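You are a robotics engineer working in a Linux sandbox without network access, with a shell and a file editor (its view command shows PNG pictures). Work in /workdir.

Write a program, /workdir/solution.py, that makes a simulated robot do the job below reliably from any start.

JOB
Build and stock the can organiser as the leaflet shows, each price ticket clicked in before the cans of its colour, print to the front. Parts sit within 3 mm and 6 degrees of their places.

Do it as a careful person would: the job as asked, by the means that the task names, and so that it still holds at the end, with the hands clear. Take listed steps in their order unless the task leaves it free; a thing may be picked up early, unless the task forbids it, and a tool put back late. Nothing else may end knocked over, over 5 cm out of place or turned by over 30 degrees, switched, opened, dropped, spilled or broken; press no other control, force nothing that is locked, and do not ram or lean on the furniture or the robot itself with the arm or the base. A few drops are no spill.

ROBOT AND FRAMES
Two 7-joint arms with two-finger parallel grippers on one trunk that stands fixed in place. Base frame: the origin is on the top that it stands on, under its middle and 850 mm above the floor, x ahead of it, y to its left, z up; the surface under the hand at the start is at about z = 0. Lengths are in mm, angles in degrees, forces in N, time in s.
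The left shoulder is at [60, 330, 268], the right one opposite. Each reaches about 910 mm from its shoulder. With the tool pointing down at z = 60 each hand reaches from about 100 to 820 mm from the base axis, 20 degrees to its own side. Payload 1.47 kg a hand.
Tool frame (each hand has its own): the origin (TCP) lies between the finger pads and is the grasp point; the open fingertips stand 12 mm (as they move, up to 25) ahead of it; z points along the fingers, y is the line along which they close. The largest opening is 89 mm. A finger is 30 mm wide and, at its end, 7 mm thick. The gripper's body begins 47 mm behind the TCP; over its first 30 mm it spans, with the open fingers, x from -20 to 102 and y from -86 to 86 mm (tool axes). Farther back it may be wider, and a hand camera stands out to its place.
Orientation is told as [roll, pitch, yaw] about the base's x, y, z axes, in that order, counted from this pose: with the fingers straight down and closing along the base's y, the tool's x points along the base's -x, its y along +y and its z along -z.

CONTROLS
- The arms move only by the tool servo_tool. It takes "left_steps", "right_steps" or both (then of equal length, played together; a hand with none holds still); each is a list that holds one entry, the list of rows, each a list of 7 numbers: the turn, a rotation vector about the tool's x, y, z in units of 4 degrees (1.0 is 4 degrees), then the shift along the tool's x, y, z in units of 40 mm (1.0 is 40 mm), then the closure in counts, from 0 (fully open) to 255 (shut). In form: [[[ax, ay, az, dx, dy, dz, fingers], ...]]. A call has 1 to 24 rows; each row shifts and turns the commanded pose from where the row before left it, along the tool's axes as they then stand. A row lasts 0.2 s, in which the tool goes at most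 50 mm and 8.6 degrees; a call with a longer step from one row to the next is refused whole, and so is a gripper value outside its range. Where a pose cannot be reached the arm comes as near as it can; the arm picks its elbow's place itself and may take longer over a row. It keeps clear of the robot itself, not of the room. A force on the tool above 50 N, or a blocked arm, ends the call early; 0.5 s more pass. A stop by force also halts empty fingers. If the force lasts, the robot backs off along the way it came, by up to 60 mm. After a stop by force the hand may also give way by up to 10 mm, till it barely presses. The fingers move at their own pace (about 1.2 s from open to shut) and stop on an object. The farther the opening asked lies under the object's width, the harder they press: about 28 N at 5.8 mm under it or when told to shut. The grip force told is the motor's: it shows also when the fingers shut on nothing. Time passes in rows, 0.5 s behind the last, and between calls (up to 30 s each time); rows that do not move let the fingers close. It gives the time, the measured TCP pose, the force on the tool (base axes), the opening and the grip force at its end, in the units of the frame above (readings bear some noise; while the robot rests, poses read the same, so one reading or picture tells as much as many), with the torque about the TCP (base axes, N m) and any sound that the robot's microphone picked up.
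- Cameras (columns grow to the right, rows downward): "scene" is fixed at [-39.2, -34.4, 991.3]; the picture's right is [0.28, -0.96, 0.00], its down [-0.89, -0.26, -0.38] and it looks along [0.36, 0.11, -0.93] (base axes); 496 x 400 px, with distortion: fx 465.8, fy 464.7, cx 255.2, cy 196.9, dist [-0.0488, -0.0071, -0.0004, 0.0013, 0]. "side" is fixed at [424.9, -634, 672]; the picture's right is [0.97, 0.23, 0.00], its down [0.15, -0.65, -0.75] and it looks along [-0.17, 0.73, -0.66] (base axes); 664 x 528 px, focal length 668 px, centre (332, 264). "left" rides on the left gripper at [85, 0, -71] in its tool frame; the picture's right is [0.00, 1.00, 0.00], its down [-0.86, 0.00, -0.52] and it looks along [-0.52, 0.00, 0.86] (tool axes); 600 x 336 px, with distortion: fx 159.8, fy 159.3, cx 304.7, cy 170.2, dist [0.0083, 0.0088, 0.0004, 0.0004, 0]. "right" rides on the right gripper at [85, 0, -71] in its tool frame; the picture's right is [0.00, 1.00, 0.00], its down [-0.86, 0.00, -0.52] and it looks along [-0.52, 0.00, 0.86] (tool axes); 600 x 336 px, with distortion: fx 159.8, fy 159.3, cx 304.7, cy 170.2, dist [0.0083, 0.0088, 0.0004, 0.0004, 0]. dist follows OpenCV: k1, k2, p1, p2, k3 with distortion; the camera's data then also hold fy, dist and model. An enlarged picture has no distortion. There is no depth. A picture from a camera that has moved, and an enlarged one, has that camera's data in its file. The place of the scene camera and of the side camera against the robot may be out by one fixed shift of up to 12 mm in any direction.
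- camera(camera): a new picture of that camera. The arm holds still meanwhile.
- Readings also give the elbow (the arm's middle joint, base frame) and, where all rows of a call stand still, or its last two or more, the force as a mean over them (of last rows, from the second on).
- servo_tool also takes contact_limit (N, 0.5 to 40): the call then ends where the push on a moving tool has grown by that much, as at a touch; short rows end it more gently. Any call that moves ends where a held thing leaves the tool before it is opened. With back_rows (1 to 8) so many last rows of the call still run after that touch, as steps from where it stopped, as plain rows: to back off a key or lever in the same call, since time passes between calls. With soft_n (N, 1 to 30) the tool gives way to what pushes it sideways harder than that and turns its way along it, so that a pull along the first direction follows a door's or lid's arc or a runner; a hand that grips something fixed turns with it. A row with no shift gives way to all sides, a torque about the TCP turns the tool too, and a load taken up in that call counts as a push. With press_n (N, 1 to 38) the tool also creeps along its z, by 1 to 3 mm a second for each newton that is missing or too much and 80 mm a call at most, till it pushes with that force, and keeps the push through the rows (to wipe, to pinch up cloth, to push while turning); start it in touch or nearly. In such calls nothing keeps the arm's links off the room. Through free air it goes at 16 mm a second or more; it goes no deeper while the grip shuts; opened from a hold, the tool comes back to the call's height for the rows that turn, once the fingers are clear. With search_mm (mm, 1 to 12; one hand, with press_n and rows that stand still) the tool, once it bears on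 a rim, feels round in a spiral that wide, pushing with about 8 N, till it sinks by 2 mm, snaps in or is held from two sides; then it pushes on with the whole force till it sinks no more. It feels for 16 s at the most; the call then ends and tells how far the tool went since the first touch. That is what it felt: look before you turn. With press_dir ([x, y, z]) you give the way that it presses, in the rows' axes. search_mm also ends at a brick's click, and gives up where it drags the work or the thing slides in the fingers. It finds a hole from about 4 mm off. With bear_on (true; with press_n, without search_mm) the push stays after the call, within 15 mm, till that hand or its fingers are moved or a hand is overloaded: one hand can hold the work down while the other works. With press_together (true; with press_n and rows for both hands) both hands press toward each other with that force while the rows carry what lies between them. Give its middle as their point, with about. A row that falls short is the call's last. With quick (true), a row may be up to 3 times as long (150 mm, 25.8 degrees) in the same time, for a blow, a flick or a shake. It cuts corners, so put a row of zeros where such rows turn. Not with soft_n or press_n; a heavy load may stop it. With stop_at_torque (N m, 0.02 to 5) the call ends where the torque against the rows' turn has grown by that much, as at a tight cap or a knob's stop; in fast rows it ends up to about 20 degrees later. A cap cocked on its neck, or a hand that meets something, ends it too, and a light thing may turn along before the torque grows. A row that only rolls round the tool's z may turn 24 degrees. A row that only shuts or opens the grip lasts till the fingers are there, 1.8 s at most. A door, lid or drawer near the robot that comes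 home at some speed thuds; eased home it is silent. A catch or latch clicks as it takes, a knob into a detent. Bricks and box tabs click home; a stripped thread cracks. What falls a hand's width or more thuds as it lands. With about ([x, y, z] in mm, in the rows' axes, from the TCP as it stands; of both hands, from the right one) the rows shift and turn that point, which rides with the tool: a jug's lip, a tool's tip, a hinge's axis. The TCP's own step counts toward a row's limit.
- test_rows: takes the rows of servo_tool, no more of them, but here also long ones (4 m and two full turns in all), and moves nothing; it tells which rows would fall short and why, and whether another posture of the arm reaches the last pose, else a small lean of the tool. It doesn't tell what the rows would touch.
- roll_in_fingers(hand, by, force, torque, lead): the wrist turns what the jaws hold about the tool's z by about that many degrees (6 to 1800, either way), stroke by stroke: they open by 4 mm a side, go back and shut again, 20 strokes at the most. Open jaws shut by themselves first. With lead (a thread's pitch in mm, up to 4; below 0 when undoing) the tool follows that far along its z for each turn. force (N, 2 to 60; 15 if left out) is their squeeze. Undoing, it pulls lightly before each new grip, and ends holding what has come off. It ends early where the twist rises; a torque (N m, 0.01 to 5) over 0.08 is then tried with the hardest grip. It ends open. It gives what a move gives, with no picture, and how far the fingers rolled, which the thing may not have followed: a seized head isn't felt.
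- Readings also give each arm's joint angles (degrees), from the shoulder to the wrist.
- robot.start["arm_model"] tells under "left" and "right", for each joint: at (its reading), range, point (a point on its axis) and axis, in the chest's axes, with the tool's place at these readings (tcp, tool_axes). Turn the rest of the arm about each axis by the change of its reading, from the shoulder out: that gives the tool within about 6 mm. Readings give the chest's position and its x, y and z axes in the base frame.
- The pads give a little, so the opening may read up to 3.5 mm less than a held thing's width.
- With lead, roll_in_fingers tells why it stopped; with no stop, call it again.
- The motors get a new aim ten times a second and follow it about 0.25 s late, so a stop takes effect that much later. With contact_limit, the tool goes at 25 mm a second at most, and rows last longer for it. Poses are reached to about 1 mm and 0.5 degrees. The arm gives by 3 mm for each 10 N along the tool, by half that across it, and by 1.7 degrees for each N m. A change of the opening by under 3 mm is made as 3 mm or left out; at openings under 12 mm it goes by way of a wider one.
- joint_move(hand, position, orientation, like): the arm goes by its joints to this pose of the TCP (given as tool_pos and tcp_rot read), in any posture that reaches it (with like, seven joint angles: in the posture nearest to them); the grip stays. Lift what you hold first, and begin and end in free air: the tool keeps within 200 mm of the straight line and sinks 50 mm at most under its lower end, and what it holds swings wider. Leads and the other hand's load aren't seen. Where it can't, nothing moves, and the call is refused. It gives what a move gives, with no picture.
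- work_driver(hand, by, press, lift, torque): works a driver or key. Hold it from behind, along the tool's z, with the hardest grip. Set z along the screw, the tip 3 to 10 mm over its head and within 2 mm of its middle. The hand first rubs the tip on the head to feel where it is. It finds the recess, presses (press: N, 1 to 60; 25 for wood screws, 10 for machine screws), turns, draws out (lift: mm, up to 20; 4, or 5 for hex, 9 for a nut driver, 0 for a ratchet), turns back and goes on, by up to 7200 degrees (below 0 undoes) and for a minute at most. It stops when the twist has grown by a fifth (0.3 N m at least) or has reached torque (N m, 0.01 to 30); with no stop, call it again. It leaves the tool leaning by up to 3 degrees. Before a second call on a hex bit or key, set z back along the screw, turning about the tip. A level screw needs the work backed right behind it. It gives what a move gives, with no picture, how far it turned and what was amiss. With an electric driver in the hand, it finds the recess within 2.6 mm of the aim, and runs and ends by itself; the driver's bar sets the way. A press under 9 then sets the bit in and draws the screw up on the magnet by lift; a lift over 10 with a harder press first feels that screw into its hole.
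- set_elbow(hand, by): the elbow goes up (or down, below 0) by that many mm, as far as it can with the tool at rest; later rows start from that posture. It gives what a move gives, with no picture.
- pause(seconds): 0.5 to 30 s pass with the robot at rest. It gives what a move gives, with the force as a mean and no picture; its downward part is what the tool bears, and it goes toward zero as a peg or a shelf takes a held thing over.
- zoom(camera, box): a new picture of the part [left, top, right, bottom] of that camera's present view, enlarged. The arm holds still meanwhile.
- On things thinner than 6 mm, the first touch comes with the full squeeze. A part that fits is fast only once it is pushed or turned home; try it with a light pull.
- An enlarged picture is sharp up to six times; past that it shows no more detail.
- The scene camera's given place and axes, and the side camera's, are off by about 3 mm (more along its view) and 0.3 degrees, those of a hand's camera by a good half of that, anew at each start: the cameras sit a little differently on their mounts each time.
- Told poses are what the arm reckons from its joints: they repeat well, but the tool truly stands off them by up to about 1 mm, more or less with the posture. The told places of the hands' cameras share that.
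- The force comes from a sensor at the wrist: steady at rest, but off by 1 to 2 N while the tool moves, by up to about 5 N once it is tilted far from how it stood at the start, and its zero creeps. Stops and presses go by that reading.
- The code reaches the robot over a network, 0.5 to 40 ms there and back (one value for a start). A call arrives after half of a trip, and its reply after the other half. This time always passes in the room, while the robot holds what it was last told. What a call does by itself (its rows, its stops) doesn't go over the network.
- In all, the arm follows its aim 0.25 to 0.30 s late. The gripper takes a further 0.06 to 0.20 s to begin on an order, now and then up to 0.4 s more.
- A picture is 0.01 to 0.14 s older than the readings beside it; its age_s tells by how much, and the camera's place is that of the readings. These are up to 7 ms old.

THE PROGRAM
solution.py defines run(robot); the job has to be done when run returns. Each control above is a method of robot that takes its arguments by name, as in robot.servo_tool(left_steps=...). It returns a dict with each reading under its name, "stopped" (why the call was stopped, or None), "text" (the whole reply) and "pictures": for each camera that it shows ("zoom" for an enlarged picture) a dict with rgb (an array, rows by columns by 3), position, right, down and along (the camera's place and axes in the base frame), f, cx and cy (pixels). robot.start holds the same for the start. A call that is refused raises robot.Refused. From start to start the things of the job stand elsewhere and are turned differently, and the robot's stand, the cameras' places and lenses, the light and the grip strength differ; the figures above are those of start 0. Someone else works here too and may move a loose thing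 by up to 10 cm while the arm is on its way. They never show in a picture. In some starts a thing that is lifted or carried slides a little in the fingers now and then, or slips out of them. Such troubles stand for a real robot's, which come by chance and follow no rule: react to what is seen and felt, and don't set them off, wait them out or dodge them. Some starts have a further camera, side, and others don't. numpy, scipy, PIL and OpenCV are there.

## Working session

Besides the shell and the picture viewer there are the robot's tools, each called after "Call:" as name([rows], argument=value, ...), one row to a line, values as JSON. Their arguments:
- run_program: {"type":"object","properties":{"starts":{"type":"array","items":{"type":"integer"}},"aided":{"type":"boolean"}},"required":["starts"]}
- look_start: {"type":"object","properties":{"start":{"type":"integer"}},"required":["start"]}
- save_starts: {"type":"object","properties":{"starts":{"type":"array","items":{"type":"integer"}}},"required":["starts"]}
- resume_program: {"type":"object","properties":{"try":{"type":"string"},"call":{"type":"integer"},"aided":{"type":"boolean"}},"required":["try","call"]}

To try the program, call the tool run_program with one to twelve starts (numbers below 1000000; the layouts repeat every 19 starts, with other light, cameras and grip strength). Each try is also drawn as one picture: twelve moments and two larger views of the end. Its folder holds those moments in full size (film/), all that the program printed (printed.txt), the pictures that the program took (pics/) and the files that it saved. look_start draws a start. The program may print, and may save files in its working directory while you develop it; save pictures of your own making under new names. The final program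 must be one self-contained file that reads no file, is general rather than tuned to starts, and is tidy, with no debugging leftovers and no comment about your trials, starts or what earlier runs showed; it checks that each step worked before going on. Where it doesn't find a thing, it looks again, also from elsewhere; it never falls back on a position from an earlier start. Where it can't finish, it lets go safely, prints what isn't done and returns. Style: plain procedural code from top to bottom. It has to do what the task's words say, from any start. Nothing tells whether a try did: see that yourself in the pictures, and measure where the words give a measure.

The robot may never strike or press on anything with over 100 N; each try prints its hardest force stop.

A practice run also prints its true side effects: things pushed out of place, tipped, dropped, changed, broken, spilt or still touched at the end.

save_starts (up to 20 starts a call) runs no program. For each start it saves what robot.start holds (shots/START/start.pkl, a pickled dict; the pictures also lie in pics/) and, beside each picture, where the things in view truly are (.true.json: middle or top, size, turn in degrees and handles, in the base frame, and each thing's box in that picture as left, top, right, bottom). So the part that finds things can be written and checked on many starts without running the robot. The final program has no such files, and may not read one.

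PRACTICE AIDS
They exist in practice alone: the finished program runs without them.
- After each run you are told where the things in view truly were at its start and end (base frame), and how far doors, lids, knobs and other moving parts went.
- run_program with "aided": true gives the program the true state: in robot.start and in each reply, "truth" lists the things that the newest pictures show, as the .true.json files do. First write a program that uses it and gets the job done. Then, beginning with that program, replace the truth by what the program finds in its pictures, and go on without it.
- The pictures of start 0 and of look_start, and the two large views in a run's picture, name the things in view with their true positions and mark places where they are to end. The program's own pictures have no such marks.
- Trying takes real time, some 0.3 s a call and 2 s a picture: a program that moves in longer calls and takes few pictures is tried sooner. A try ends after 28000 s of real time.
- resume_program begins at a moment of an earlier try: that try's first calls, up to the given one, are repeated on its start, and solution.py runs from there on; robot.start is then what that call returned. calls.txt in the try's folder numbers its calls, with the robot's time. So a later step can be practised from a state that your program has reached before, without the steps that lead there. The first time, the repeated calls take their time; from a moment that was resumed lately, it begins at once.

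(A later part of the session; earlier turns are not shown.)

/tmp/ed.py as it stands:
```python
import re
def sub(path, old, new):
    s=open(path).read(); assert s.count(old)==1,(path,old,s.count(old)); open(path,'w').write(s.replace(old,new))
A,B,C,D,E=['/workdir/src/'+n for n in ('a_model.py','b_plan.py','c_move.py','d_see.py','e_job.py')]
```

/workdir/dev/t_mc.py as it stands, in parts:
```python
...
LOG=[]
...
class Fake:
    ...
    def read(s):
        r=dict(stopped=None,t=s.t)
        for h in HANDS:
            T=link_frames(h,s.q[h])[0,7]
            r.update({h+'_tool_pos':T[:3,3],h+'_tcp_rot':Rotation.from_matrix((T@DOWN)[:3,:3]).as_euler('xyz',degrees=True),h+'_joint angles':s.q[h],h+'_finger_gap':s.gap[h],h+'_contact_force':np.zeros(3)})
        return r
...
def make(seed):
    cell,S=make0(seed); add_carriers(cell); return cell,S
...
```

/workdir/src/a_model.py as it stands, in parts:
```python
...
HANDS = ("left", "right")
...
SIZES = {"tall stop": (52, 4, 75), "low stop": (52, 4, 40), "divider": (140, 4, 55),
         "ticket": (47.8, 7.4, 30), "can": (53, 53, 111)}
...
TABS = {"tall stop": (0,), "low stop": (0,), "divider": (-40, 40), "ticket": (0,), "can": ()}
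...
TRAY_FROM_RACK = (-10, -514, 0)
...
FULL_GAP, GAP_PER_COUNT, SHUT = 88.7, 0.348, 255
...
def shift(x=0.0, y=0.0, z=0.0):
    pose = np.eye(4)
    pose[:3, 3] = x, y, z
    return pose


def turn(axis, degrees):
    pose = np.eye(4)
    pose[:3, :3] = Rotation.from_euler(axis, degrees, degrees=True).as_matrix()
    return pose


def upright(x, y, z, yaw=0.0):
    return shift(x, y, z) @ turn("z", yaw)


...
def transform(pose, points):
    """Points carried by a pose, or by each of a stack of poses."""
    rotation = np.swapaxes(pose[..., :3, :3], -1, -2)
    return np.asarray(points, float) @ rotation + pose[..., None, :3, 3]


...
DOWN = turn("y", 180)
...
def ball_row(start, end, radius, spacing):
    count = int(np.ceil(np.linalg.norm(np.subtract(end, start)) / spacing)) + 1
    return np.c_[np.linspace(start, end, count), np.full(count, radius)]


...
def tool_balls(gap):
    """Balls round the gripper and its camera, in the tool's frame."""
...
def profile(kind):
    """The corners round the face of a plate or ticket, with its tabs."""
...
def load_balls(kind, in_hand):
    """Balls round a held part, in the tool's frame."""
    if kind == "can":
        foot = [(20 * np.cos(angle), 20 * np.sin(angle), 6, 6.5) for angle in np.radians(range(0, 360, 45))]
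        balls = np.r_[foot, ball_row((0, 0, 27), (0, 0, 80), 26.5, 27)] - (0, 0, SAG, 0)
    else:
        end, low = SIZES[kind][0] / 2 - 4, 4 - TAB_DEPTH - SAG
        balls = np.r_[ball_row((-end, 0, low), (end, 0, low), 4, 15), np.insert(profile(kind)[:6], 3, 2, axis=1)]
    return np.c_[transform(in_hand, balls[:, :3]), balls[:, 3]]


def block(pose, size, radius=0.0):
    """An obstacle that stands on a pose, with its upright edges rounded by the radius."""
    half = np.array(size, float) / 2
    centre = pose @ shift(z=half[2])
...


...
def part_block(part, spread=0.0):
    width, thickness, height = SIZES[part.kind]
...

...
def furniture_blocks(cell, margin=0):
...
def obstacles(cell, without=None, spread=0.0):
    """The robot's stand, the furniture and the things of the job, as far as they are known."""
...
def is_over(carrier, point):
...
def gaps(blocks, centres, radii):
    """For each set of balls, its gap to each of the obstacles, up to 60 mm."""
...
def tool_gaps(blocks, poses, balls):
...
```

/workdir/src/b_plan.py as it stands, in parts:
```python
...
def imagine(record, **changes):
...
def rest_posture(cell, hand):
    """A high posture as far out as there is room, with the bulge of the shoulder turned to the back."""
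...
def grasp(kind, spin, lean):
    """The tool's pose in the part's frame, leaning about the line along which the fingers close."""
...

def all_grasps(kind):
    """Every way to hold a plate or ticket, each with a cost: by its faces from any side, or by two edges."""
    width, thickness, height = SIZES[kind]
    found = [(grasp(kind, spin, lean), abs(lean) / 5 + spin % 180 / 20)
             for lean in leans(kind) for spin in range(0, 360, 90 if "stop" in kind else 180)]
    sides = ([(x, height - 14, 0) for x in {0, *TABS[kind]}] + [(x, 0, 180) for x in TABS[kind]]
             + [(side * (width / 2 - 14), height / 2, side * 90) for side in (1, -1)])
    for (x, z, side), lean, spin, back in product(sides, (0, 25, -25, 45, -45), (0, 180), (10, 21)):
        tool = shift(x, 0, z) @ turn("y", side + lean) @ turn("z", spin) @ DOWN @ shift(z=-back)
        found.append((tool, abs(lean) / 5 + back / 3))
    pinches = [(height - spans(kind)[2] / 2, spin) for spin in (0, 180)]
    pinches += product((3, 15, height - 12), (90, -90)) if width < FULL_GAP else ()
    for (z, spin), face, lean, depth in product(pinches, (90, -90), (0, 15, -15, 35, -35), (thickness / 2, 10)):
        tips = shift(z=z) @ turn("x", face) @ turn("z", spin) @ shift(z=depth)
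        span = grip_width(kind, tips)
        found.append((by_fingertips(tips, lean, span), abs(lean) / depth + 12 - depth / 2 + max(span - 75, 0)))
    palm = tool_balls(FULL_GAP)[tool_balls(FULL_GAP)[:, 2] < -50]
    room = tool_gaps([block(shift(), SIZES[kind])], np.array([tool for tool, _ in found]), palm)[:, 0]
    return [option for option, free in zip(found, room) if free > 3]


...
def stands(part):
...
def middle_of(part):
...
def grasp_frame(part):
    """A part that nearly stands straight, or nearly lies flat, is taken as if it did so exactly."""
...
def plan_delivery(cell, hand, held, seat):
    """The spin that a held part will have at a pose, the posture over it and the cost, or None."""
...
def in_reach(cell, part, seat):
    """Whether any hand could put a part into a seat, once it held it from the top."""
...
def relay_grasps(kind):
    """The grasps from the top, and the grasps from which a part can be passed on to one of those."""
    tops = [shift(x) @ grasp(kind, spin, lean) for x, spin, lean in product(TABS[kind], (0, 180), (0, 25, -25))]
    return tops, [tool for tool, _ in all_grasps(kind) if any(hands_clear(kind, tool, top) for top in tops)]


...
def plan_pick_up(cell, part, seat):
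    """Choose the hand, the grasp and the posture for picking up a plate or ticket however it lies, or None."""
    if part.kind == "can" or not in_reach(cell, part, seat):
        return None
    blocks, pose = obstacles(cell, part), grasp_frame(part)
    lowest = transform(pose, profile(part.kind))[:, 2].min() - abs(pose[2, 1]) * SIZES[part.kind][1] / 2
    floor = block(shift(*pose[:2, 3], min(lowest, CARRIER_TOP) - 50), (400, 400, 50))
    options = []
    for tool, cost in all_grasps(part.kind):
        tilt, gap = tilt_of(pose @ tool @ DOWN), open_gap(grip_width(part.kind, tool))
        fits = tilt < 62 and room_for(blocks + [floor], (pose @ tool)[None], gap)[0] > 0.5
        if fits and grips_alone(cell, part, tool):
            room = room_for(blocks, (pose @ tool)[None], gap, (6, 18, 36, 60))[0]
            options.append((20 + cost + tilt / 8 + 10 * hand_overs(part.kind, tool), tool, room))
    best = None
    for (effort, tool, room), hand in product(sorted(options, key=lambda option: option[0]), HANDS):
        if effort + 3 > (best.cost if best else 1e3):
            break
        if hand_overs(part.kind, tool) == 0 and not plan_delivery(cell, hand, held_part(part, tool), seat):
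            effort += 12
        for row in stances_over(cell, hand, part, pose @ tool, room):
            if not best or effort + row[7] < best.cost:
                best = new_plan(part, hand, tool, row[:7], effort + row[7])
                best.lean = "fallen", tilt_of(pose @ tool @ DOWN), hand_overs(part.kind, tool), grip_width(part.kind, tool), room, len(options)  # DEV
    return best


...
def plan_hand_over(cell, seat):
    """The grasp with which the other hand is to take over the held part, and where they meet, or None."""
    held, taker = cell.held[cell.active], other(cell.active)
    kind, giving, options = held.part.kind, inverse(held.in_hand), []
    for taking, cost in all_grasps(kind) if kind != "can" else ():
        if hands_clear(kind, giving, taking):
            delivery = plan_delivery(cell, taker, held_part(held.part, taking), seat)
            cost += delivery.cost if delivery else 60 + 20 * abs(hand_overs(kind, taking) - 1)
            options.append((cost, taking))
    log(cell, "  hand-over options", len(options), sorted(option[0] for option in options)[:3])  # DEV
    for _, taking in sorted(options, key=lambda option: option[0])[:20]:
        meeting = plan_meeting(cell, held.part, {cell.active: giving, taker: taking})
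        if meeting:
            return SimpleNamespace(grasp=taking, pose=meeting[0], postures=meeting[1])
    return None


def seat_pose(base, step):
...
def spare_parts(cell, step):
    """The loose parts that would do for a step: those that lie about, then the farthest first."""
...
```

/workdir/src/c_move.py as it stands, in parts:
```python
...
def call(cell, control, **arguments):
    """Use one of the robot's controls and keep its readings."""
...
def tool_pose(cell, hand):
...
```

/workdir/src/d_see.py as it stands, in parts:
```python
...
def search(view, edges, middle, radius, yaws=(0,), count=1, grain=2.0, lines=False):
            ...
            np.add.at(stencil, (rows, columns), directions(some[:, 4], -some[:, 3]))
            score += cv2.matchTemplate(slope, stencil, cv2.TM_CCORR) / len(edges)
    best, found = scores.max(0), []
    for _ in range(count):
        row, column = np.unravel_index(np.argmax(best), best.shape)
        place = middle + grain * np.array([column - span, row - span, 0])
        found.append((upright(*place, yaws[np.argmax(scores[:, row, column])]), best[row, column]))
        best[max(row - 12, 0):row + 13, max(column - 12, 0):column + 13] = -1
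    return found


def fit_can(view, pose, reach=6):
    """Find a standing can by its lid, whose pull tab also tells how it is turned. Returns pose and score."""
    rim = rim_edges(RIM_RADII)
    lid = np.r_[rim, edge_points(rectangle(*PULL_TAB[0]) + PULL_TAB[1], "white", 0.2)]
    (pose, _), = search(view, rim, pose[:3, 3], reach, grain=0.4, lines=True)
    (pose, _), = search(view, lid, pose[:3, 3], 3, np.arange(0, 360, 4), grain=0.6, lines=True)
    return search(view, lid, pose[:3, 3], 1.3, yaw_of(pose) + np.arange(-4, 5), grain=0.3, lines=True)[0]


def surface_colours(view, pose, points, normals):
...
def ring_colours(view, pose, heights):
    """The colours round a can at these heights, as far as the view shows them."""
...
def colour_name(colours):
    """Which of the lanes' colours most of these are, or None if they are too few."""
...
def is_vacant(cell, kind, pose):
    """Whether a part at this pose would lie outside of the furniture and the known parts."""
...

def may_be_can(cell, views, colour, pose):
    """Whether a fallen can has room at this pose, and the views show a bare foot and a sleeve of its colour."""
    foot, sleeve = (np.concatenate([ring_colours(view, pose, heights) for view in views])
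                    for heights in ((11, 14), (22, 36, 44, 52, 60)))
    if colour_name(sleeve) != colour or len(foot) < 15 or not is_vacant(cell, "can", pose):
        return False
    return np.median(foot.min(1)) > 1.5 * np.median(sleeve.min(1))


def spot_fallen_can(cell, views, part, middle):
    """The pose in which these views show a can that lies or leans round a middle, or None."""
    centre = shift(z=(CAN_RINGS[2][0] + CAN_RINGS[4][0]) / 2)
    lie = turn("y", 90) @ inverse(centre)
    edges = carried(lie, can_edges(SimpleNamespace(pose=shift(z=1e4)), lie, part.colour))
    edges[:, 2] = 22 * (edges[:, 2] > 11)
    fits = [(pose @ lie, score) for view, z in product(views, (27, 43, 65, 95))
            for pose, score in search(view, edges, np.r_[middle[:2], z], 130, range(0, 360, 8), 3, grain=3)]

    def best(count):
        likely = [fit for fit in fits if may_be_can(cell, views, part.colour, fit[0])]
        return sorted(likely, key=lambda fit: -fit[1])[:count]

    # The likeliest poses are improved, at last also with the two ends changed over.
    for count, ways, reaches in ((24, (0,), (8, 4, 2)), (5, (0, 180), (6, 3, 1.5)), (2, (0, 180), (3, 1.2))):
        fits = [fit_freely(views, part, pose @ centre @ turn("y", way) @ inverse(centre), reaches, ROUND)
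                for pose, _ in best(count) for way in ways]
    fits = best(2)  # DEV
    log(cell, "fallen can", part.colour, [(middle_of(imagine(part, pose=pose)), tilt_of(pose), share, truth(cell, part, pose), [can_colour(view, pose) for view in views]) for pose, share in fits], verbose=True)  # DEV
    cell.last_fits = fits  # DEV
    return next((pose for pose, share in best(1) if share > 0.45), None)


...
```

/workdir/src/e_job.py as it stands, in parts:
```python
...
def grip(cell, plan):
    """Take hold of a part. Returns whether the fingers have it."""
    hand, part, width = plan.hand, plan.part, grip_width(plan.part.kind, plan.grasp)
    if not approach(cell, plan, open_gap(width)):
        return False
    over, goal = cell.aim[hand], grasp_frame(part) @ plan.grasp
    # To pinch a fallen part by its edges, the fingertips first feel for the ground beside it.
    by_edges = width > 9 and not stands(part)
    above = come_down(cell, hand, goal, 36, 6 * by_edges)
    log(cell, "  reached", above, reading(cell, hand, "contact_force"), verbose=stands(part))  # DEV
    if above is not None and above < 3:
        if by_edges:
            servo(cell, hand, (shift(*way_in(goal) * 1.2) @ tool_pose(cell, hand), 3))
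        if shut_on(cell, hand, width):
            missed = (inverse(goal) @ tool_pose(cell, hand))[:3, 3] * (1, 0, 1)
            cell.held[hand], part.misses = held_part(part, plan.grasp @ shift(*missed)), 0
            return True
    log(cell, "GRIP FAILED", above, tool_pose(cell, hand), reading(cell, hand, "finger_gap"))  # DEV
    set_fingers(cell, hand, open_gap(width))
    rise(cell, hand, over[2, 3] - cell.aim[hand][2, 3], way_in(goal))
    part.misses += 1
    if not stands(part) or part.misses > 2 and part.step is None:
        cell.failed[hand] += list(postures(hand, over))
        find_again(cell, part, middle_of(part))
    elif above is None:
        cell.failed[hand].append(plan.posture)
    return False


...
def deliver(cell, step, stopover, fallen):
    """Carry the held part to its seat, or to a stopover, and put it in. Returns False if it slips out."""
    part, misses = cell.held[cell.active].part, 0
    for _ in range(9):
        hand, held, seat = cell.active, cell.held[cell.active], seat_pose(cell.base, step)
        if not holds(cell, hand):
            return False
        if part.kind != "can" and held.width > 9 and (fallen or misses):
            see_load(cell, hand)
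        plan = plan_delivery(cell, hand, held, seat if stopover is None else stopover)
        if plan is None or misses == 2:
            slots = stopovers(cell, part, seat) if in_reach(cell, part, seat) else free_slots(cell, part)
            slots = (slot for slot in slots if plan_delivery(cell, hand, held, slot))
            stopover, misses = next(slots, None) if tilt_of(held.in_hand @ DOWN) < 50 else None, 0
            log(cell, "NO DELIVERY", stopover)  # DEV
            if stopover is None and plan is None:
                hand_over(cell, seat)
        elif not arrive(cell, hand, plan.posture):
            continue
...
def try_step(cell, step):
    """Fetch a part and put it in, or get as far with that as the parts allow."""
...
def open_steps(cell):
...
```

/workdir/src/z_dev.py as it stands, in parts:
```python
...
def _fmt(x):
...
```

```bash
cd /workdir && export OMP_NUM_THREADS=1 OPENBLAS_NUM_THREADS=1 && python3 - <<'EOF'
exec(open('/tmp/ed.py').read())
s=open(D).read(); a=s.index('def may_be_can('); b=s.index('def spot_fallen_can(')
s=s[:a]+'''def may_be_can(cell, views, colour, pose):
    """Whether a fallen can has room at this pose, and the views show a sleeve of its colour there."""
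    foot, sleeve = (np.concatenate([ring_colours(view, pose, heights) for view in views])
                    for heights in ((11, 14), (22, 36, 44, 52, 60)))
    ground = obstacles(imagine(cell, anchor=None, parts=[]))
    sunk = gaps(ground, transform(pose[None], [(0, 0, SIZES["can"][2] / 2)]), np.zeros(1)).min() < 10
    if sunk or colour_name(sleeve) != colour or not is_vacant(cell, "can", pose):
        return False
    # An empty lane looks much like a black can, but for the bright foot.
    return colour != "black" or len(foot) > 15 and np.median(foot.min(1)) > 1.8 * np.median(sleeve.min(1))


'''+s[b:]
open(D,'w').write(s)
sub(D,'best(1) if share > 0.45','best(1) if share > 0.47')
# planning
sub(A,'ball_row((0, 0, 27), (0, 0, 80), 26.5, 27)]','ball_row((0, 0, 27), (0, 0, 105), 26.5, 27)]')
sub(B,'''def all_grasps(kind):
    """Every way to hold a plate or ticket, each with a cost: by its faces from any side, or by two edges."""
''','''def can_grasps():
    """Every way to hold a can by its sides, each with a cost."""
    found = [(grasp("can", spin, 0), 0) for spin in range(0, 360, 90)]
    places = product((25, 40, 55, 70, 85), (45, 65, 90, 115, 135), (1, -1))
    for (z, lean, side), roll, spin, back in product(places, (0, 15, -15, 30, -30), (0, 180), (8, 16)):
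        tool = upright(0, 0, z, roll + spin) @ turn("y", side * lean) @ DOWN @ shift(z=-back)
        found.append((tool, abs(z - 55) / 10 + abs(roll) / 8 + back / 3))
    return found


def plate_grasps(kind):
    """Every way to hold a plate or ticket, each with a cost: by its faces from any side, or by two edges."""
''')
sub(B,'''    palm = tool_balls(FULL_GAP)[tool_balls(FULL_GAP)[:, 2] < -50]
    room = tool_gaps([block(shift(), SIZES[kind])], np.array([tool for tool, _ in found]), palm)[:, 0]
    return [option for option, free in zip(found, room) if free > 3]
''','''    return found


@lru_cache(None)
def all_grasps(kind):
    """The grasps that leave room between a part and the palm, each with a cost."""
    found = can_grasps() if kind == "can" else plate_grasps(kind)
    palm = tool_balls(FULL_GAP)[tool_balls(FULL_GAP)[:, 2] < -50]
    body = part_block(SimpleNamespace(kind=kind, pose=shift()))
    room = tool_gaps([body], np.array([tool for tool, _ in found]), palm)[:, 0]
    return [option for option, free in zip(found, room) if free > 3]
''')
sub(B,'''    tops = [shift(x) @ grasp(kind, spin, lean) for x, spin, lean in product(TABS[kind], (0, 180), (0, 25, -25))]
''','''    tops = [shift(x) @ grasp(kind, spin, lean) for x, spin, lean in product(TABS[kind], (0, 180), (0, 25, -25))]
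    tops = tops or [grasp(kind, spin, 0) for spin in range(0, 360, 90)]
''')
sub(B,'''for picking up a plate or ticket however it lies, or None."""
    if part.kind == "can" or not in_reach(cell, part, seat):
        return None
    blocks, pose = obstacles(cell, part), grasp_frame(part)
    lowest = transform(pose, profile(part.kind))[:, 2].min() - abs(pose[2, 1]) * SIZES[part.kind][1] / 2
''','''for picking up a part however it lies, or None."""
    if not in_reach(cell, part, seat):
        return None
    blocks, pose, lowest = obstacles(cell, part), grasp_frame(part), 0
    if part.kind != "can":
        lowest = transform(pose, profile(part.kind))[:, 2].min() - abs(pose[2, 1]) * SIZES[part.kind][1] / 2
''')
sub(B,'''    for taking, cost in all_grasps(kind) if kind != "can" else ():
''','''    for taking, cost in all_grasps(kind):
''')
sub(E,'by_edges = width > 9 and not stands(part)','by_edges = width > 9 and part.kind != "can" and not stands(part)')
sub(E,'''        plan = plan_delivery(cell, hand, held, seat if stopover is None else stopover)
''','''        # A fallen can is first stood on the tray, where it can be measured and taken from above.
        unknown = fallen and part.kind == "can" and stopover is None
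        plan = None if unknown else plan_delivery(cell, hand, held, seat if stopover is None else stopover)
''')
EOF
cat > dev/t_can.py <<'EOF'
# kinematic dry run: a can topples after its lift
exec(open('/workdir/dev/t_mc.py').read().split("if __name__")[0])
def lay(cell,part,r):
    others=imagine(cell,parts=[p for p in cell.parts if p is not part]); o=part.pose[:3,3]
    blocks=furniture_blocks(cell)+obstacles(imagine(others,anchor=None))
    while True:
        xy=o[:2]+r.normal(0,70,2); pose=upright(*xy,26.6+16*is_over(cell.carriers['tray'],np.r_[xy,0]),r.uniform(0,360))@turn('y',90)@shift(z=-55.5)
        def room(p): return tool_gaps(blocks,p[None],ball_row((0,0,22),(0,0,89),26.5,10)).min()
        if room(pose)<0: continue
        way=pose[:3,1]*r.choice([-1,1])
        for _ in range(int(r.uniform(0,60))):
            if room(shift(*way)@pose)>0 and is_over(cell.carriers['tray'],(shift(*way)@pose@shift(z=55))[:3,3])==(pose[2,3]>30): pose=shift(*way)@pose
        return pose
for seed in (range(int(sys.argv[1]),int(sys.argv[2])) if len(sys.argv)==3 else [int(sys.argv[1])]):
    cell,S=make(seed); r=np.random.default_rng(seed); LOG.clear(); res='ok'
    cell.rest={h:rest_posture(cell,h) for h in HANDS}
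    for h in HANDS: cell.robot.q[h]=cell.rest[h].copy()
    call(cell,'pause',seconds=1); cell.aim={h:tool_pose(cell,h) for h in HANDS}
    cell.base=shift({3:46,4:70,6:25,8:70,10:25,12:-25,17:45}.get(S,0))@cell.base
    step=int(r.integers(10,16))
    for s in range(step):
        p=spare_parts(cell,s)[0]; cell.vacated.append((p.kind,p.pose)); p.step=s; p.pose=seat_pose(cell.base,s)
    part=spare_parts(cell,step)[0]; cell.vacated.append(('can',part.pose)); part.pose=lay(cell,part,r)
    where='%s dir %.0f'%(_fmt(middle_of(part)-cell.anchor-TRAY_FROM_RACK),np.degrees(np.arctan2(part.pose[1,2],part.pose[0,2]))); t0=time.time()
    try:
        for _ in range(9):
            if part.step is None: try_step(cell,open_steps(cell)[0])
        if part.step is None: res='UNDONE'
    except RuntimeError as e: res='FAIL %s'%e
    except Exception: res='CRASH '+traceback.format_exc()
    notes=[l[:12] if 'fallen' not in l else l.split('(fallen')[1].split(')')[0] for l in LOG if any(w in l for w in('NO ','SHORT','FAILED','HANDED','fallen'))]
    print(seed,res,'S',S,'step',step,part.step,where,'t %.0f cpu %.0f'%(cell.robot.t,time.time()-t0),notes[:6],flush=True)
    if len(sys.argv)==2: print('\n'.join(LOG))
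EOF
(timeout 500 python3 dev/t_can.py 1900 1915 > /tmp/ca.txt 2>&1 & timeout 500 python3 dev/t_can.py 1915 1930 > /tmp/cb.txt 2>&1; wait); cat /tmp/ca.txt /tmp/cb.txt | tr -d "',"
```

```text
1900 ok S 0 step 14 14 (13.0 11.5 42.6) dir -167 t 45 cpu 6 [ 46.9 0 53 7.4 205 NO DELIVERY ]
1901 ok S 1 step 10 13 (96.9 23.9 42.6) dir -22 t 146 cpu 11 [ 15.0 2 53 1.3 1 NO DELIVERY  HANDED OVER  NO DELIVERY  HANDED OVER  NO DELIVERY ]
1902 ok S 2 step 15 15 (23.7 40.9 42.6) dir -144 t 62 cpu 9 [ 0.00 1 53 22.7 278 NO DELIVERY  HANDED OVER  NO DELIVERY ]
1903 ok S 3 step 11 14 (129.4 -11.4 42.6) dir -58 t 131 cpu 12 [ 30.0 1 53 7.3 12 NO DELIVERY  HANDED OVER  NO DELIVERY ]
1904 ok S 4 step 10 13 (73.8 3.5 42.6) dir 177 t 121 cpu 8 [ 28.9 1 53 4.8 5 NO DELIVERY  HANDED OVER  NO DELIVERY ]
1905 ok S 5 step 14 14 (-34.5 -21.0 42.6) dir -19 t 58 cpu 5 [ 0.00 1 53 22.7 277 NO DELIVERY  HANDED OVER  NO DELIVERY ]
1906 ok S 6 step 12 12 (40.7 -34.4 42.6) dir -125 t 80 cpu 6 [ 0.00 1 53 7.6 17 NO DELIVERY  HANDED OVER  NO DELIVERY  HANDED OVER  NO DELIVERY ]
1907 ok S 7 step 14 14 (62.2 -51.8 42.6) dir -30 t 56 cpu 3 [ 0.00 1 53 16.1 162 NO DELIVERY  HANDED OVER  NO DELIVERY ]
1908 ok S 8 step 10 13 (186.0 -74.3 26.6) dir -33 t 117 cpu 7 [ 0.00 1 53 7.4 26 NO DELIVERY  HANDED OVER  NO DELIVERY ]
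1909 ok S 9 step 12 12 (50.3 -16.8 42.6) dir -135 t 53 cpu 6 [ 15.0 1 53 13.7 7 NO DELIVERY  HANDED OVER  NO DELIVERY ]
1910 ok S 10 step 14 14 (-15.1 -58.4 42.6) dir -62 t 71 cpu 5 [ 0.00 1 53 22.7 140 NO DELIVERY  HANDED OVER  NO DELIVERY ]
1911 ok S 11 step 11 11 (94.6 -96.6 42.6) dir -55 t 64 cpu 6 [ 15.0 1 53 9.0 8 NO DELIVERY  HANDED OVER  NO DELIVERY ]
1912 ok S 12 step 15 15 (11.5 36.6 42.6) dir 112 t 44 cpu 3 [ 45.0 0 53 16.3 311 NO DELIVERY ]
1913 ok S 13 step 13 13 (-27.1 111.7 42.6) dir 170 t 45 cpu 4 [ 46.9 0 53 6.1 108 NO DELIVERY ]
1914 ok S 14 step 14 14 (40.7 -89.7 42.6) dir 16 t 58 cpu 3 [ 30.0 1 53 12.1 23 NO DELIVERY  HANDED OVER  NO DELIVERY ]
1915 ok S 15 step 15 15 (88.8 35.8 42.6) dir 77 t 88 cpu 8 [ 0.00 1 53 4.8 109 NO DELIVERY  HANDED OVER  NO DELIVERY  HANDED OVER  NO DELIVERY ]
1916 ok S 16 step 13 13 (-17.2 105.0 42.6) dir 62 t 56 cpu 5 [ 0.00 1 53 4.8 157 NO DELIVERY  HANDED OVER  NO DELIVERY ]
1917 ok S 17 step 14 14 (-57.5 6.1 42.6) dir 57 t 38 cpu 3 [ 45.0 0 53 7.6 130 NO DELIVERY ]
1918 ok S 18 step 11 14 (163.7 -58.5 26.6) dir -85 t 122 cpu 13 [ 0.00 1 53 6.7 12 NO DELIVERY  HANDED OVER  NO DELIVERY ]
1919 ok S 0 step 12 12 (-31.5 -90.3 42.6) dir -131 t 64 cpu 8 [ 0.00 1 53 8.9 18 NO DELIVERY  HANDED OVER  NO DELIVERY ]
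1920 ok S 1 step 14 14 (42.6 -5.7 42.6) dir 127 t 44 cpu 5 [ 46.9 0 53 7.4 164 NO DELIVERY ]
1921 ok S 2 step 12 12 (128.8 -29.7 42.6) dir -37 t 68 cpu 6 [ 0.00 1 53 3.0 7 NO DELIVERY  HANDED OVER  NO DELIVERY ]
1922 ok S 3 step 13 13 (-190.2 -35.9 26.6) dir -96 t 65 cpu 5 [ 15.0 1 53 6.3 53 NO DELIVERY  HANDED OVER  NO DELIVERY ]
1923 ok S 4 step 12 12 (-3.3 -87.1 42.6) dir -93 t 77 cpu 7 [ 15.0 1 53 7.7 13 NO DELIVERY  HANDED OVER  NO DELIVERY  HANDED OVER  NO DELIVERY ]
1924 ok S 5 step 15 15 (76.4 -103.9 42.6) dir 38 t 90 cpu 5 [ 28.9 2 53 5.7 10 NO DELIVERY  HANDED OVER  NO DELIVERY  HANDED OVER  NO DELIVERY ]
1925 FAIL no hand can bring a blue can to its place S 6 step 11 None (214.5 -117.9 26.6) dir 10 t 58 cpu 4 []
1926 ok S 7 step 13 13 (-24.1 87.8 42.6) dir 164 t 45 cpu 5 [ 46.9 0 53 7.4 51 NO DELIVERY ]
1927 ok S 8 step 11 11 (91.4 -81.5 42.6) dir -117 t 68 cpu 5 [ 0.00 1 53 9.9 22 NO DELIVERY  HANDED OVER  NO DELIVERY ]
1928 ok S 9 step 14 14 (99.2 -76.4 42.6) dir -69 t 59 cpu 3 [ 25.0 1 53 9.2 71 NO DELIVERY  HANDED OVER  NO DELIVERY ]
1929 ok S 10 step 10 13 (75.2 5.3 42.6) dir -26 t 115 cpu 7 [ 25.0 1 53 5.5 14 NO DELIVERY  HANDED OVER  NO DELIVERY ]
```

```bash
cd /workdir && ls && wc -l src/*.py && cat build.sh && ./build.sh && python3 dev/lint.py solution.py 115
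```

```text
build.sh
dev
mont.py
pics
runs
shots
solution.py
src
src_bak_024
src_bak_028
src_bak_029
src_bak_031
src_bak_033
src_bak_034
src_bak_036
src_bak_038
start0
v
zm.py
   398 src/a_model.py
   588 src/b_plan.py
   127 src/c_move.py
   546 src/d_see.py
   764 src/e_job.py
    47 src/z_dev.py
  2470 total
#!/bin/bash
# build.sh [final]
cd /workdir
if [ "$1" = final ]; then cat src/[a-e]_*.py | grep -v '# DEV$' > solution.py
else cat src/[a-e]_*.py src/z_dev.py > solution.py; fi
python3 -c "import ast;ast.parse(open('solution.py').read())" && wc -l solution.py
2470 solution.py
unused top ['heard']
unused in search {'score'}
undefined ['verbose']
long [(768, 150), (850, 131), (1609, 162), (1643, 217), (1751, 118), (1898, 154), (1919, 183), (1942, 121), (1975, 116), (2100, 123), (2261, 153), (2284, 176), (2306, 121), (2439, 140), (2446, 137), (2450, 137), (2458, 183)]
lines 2470 functions 202
no doc ['run', '_fmt', 'truth', 'call', 'look']
```

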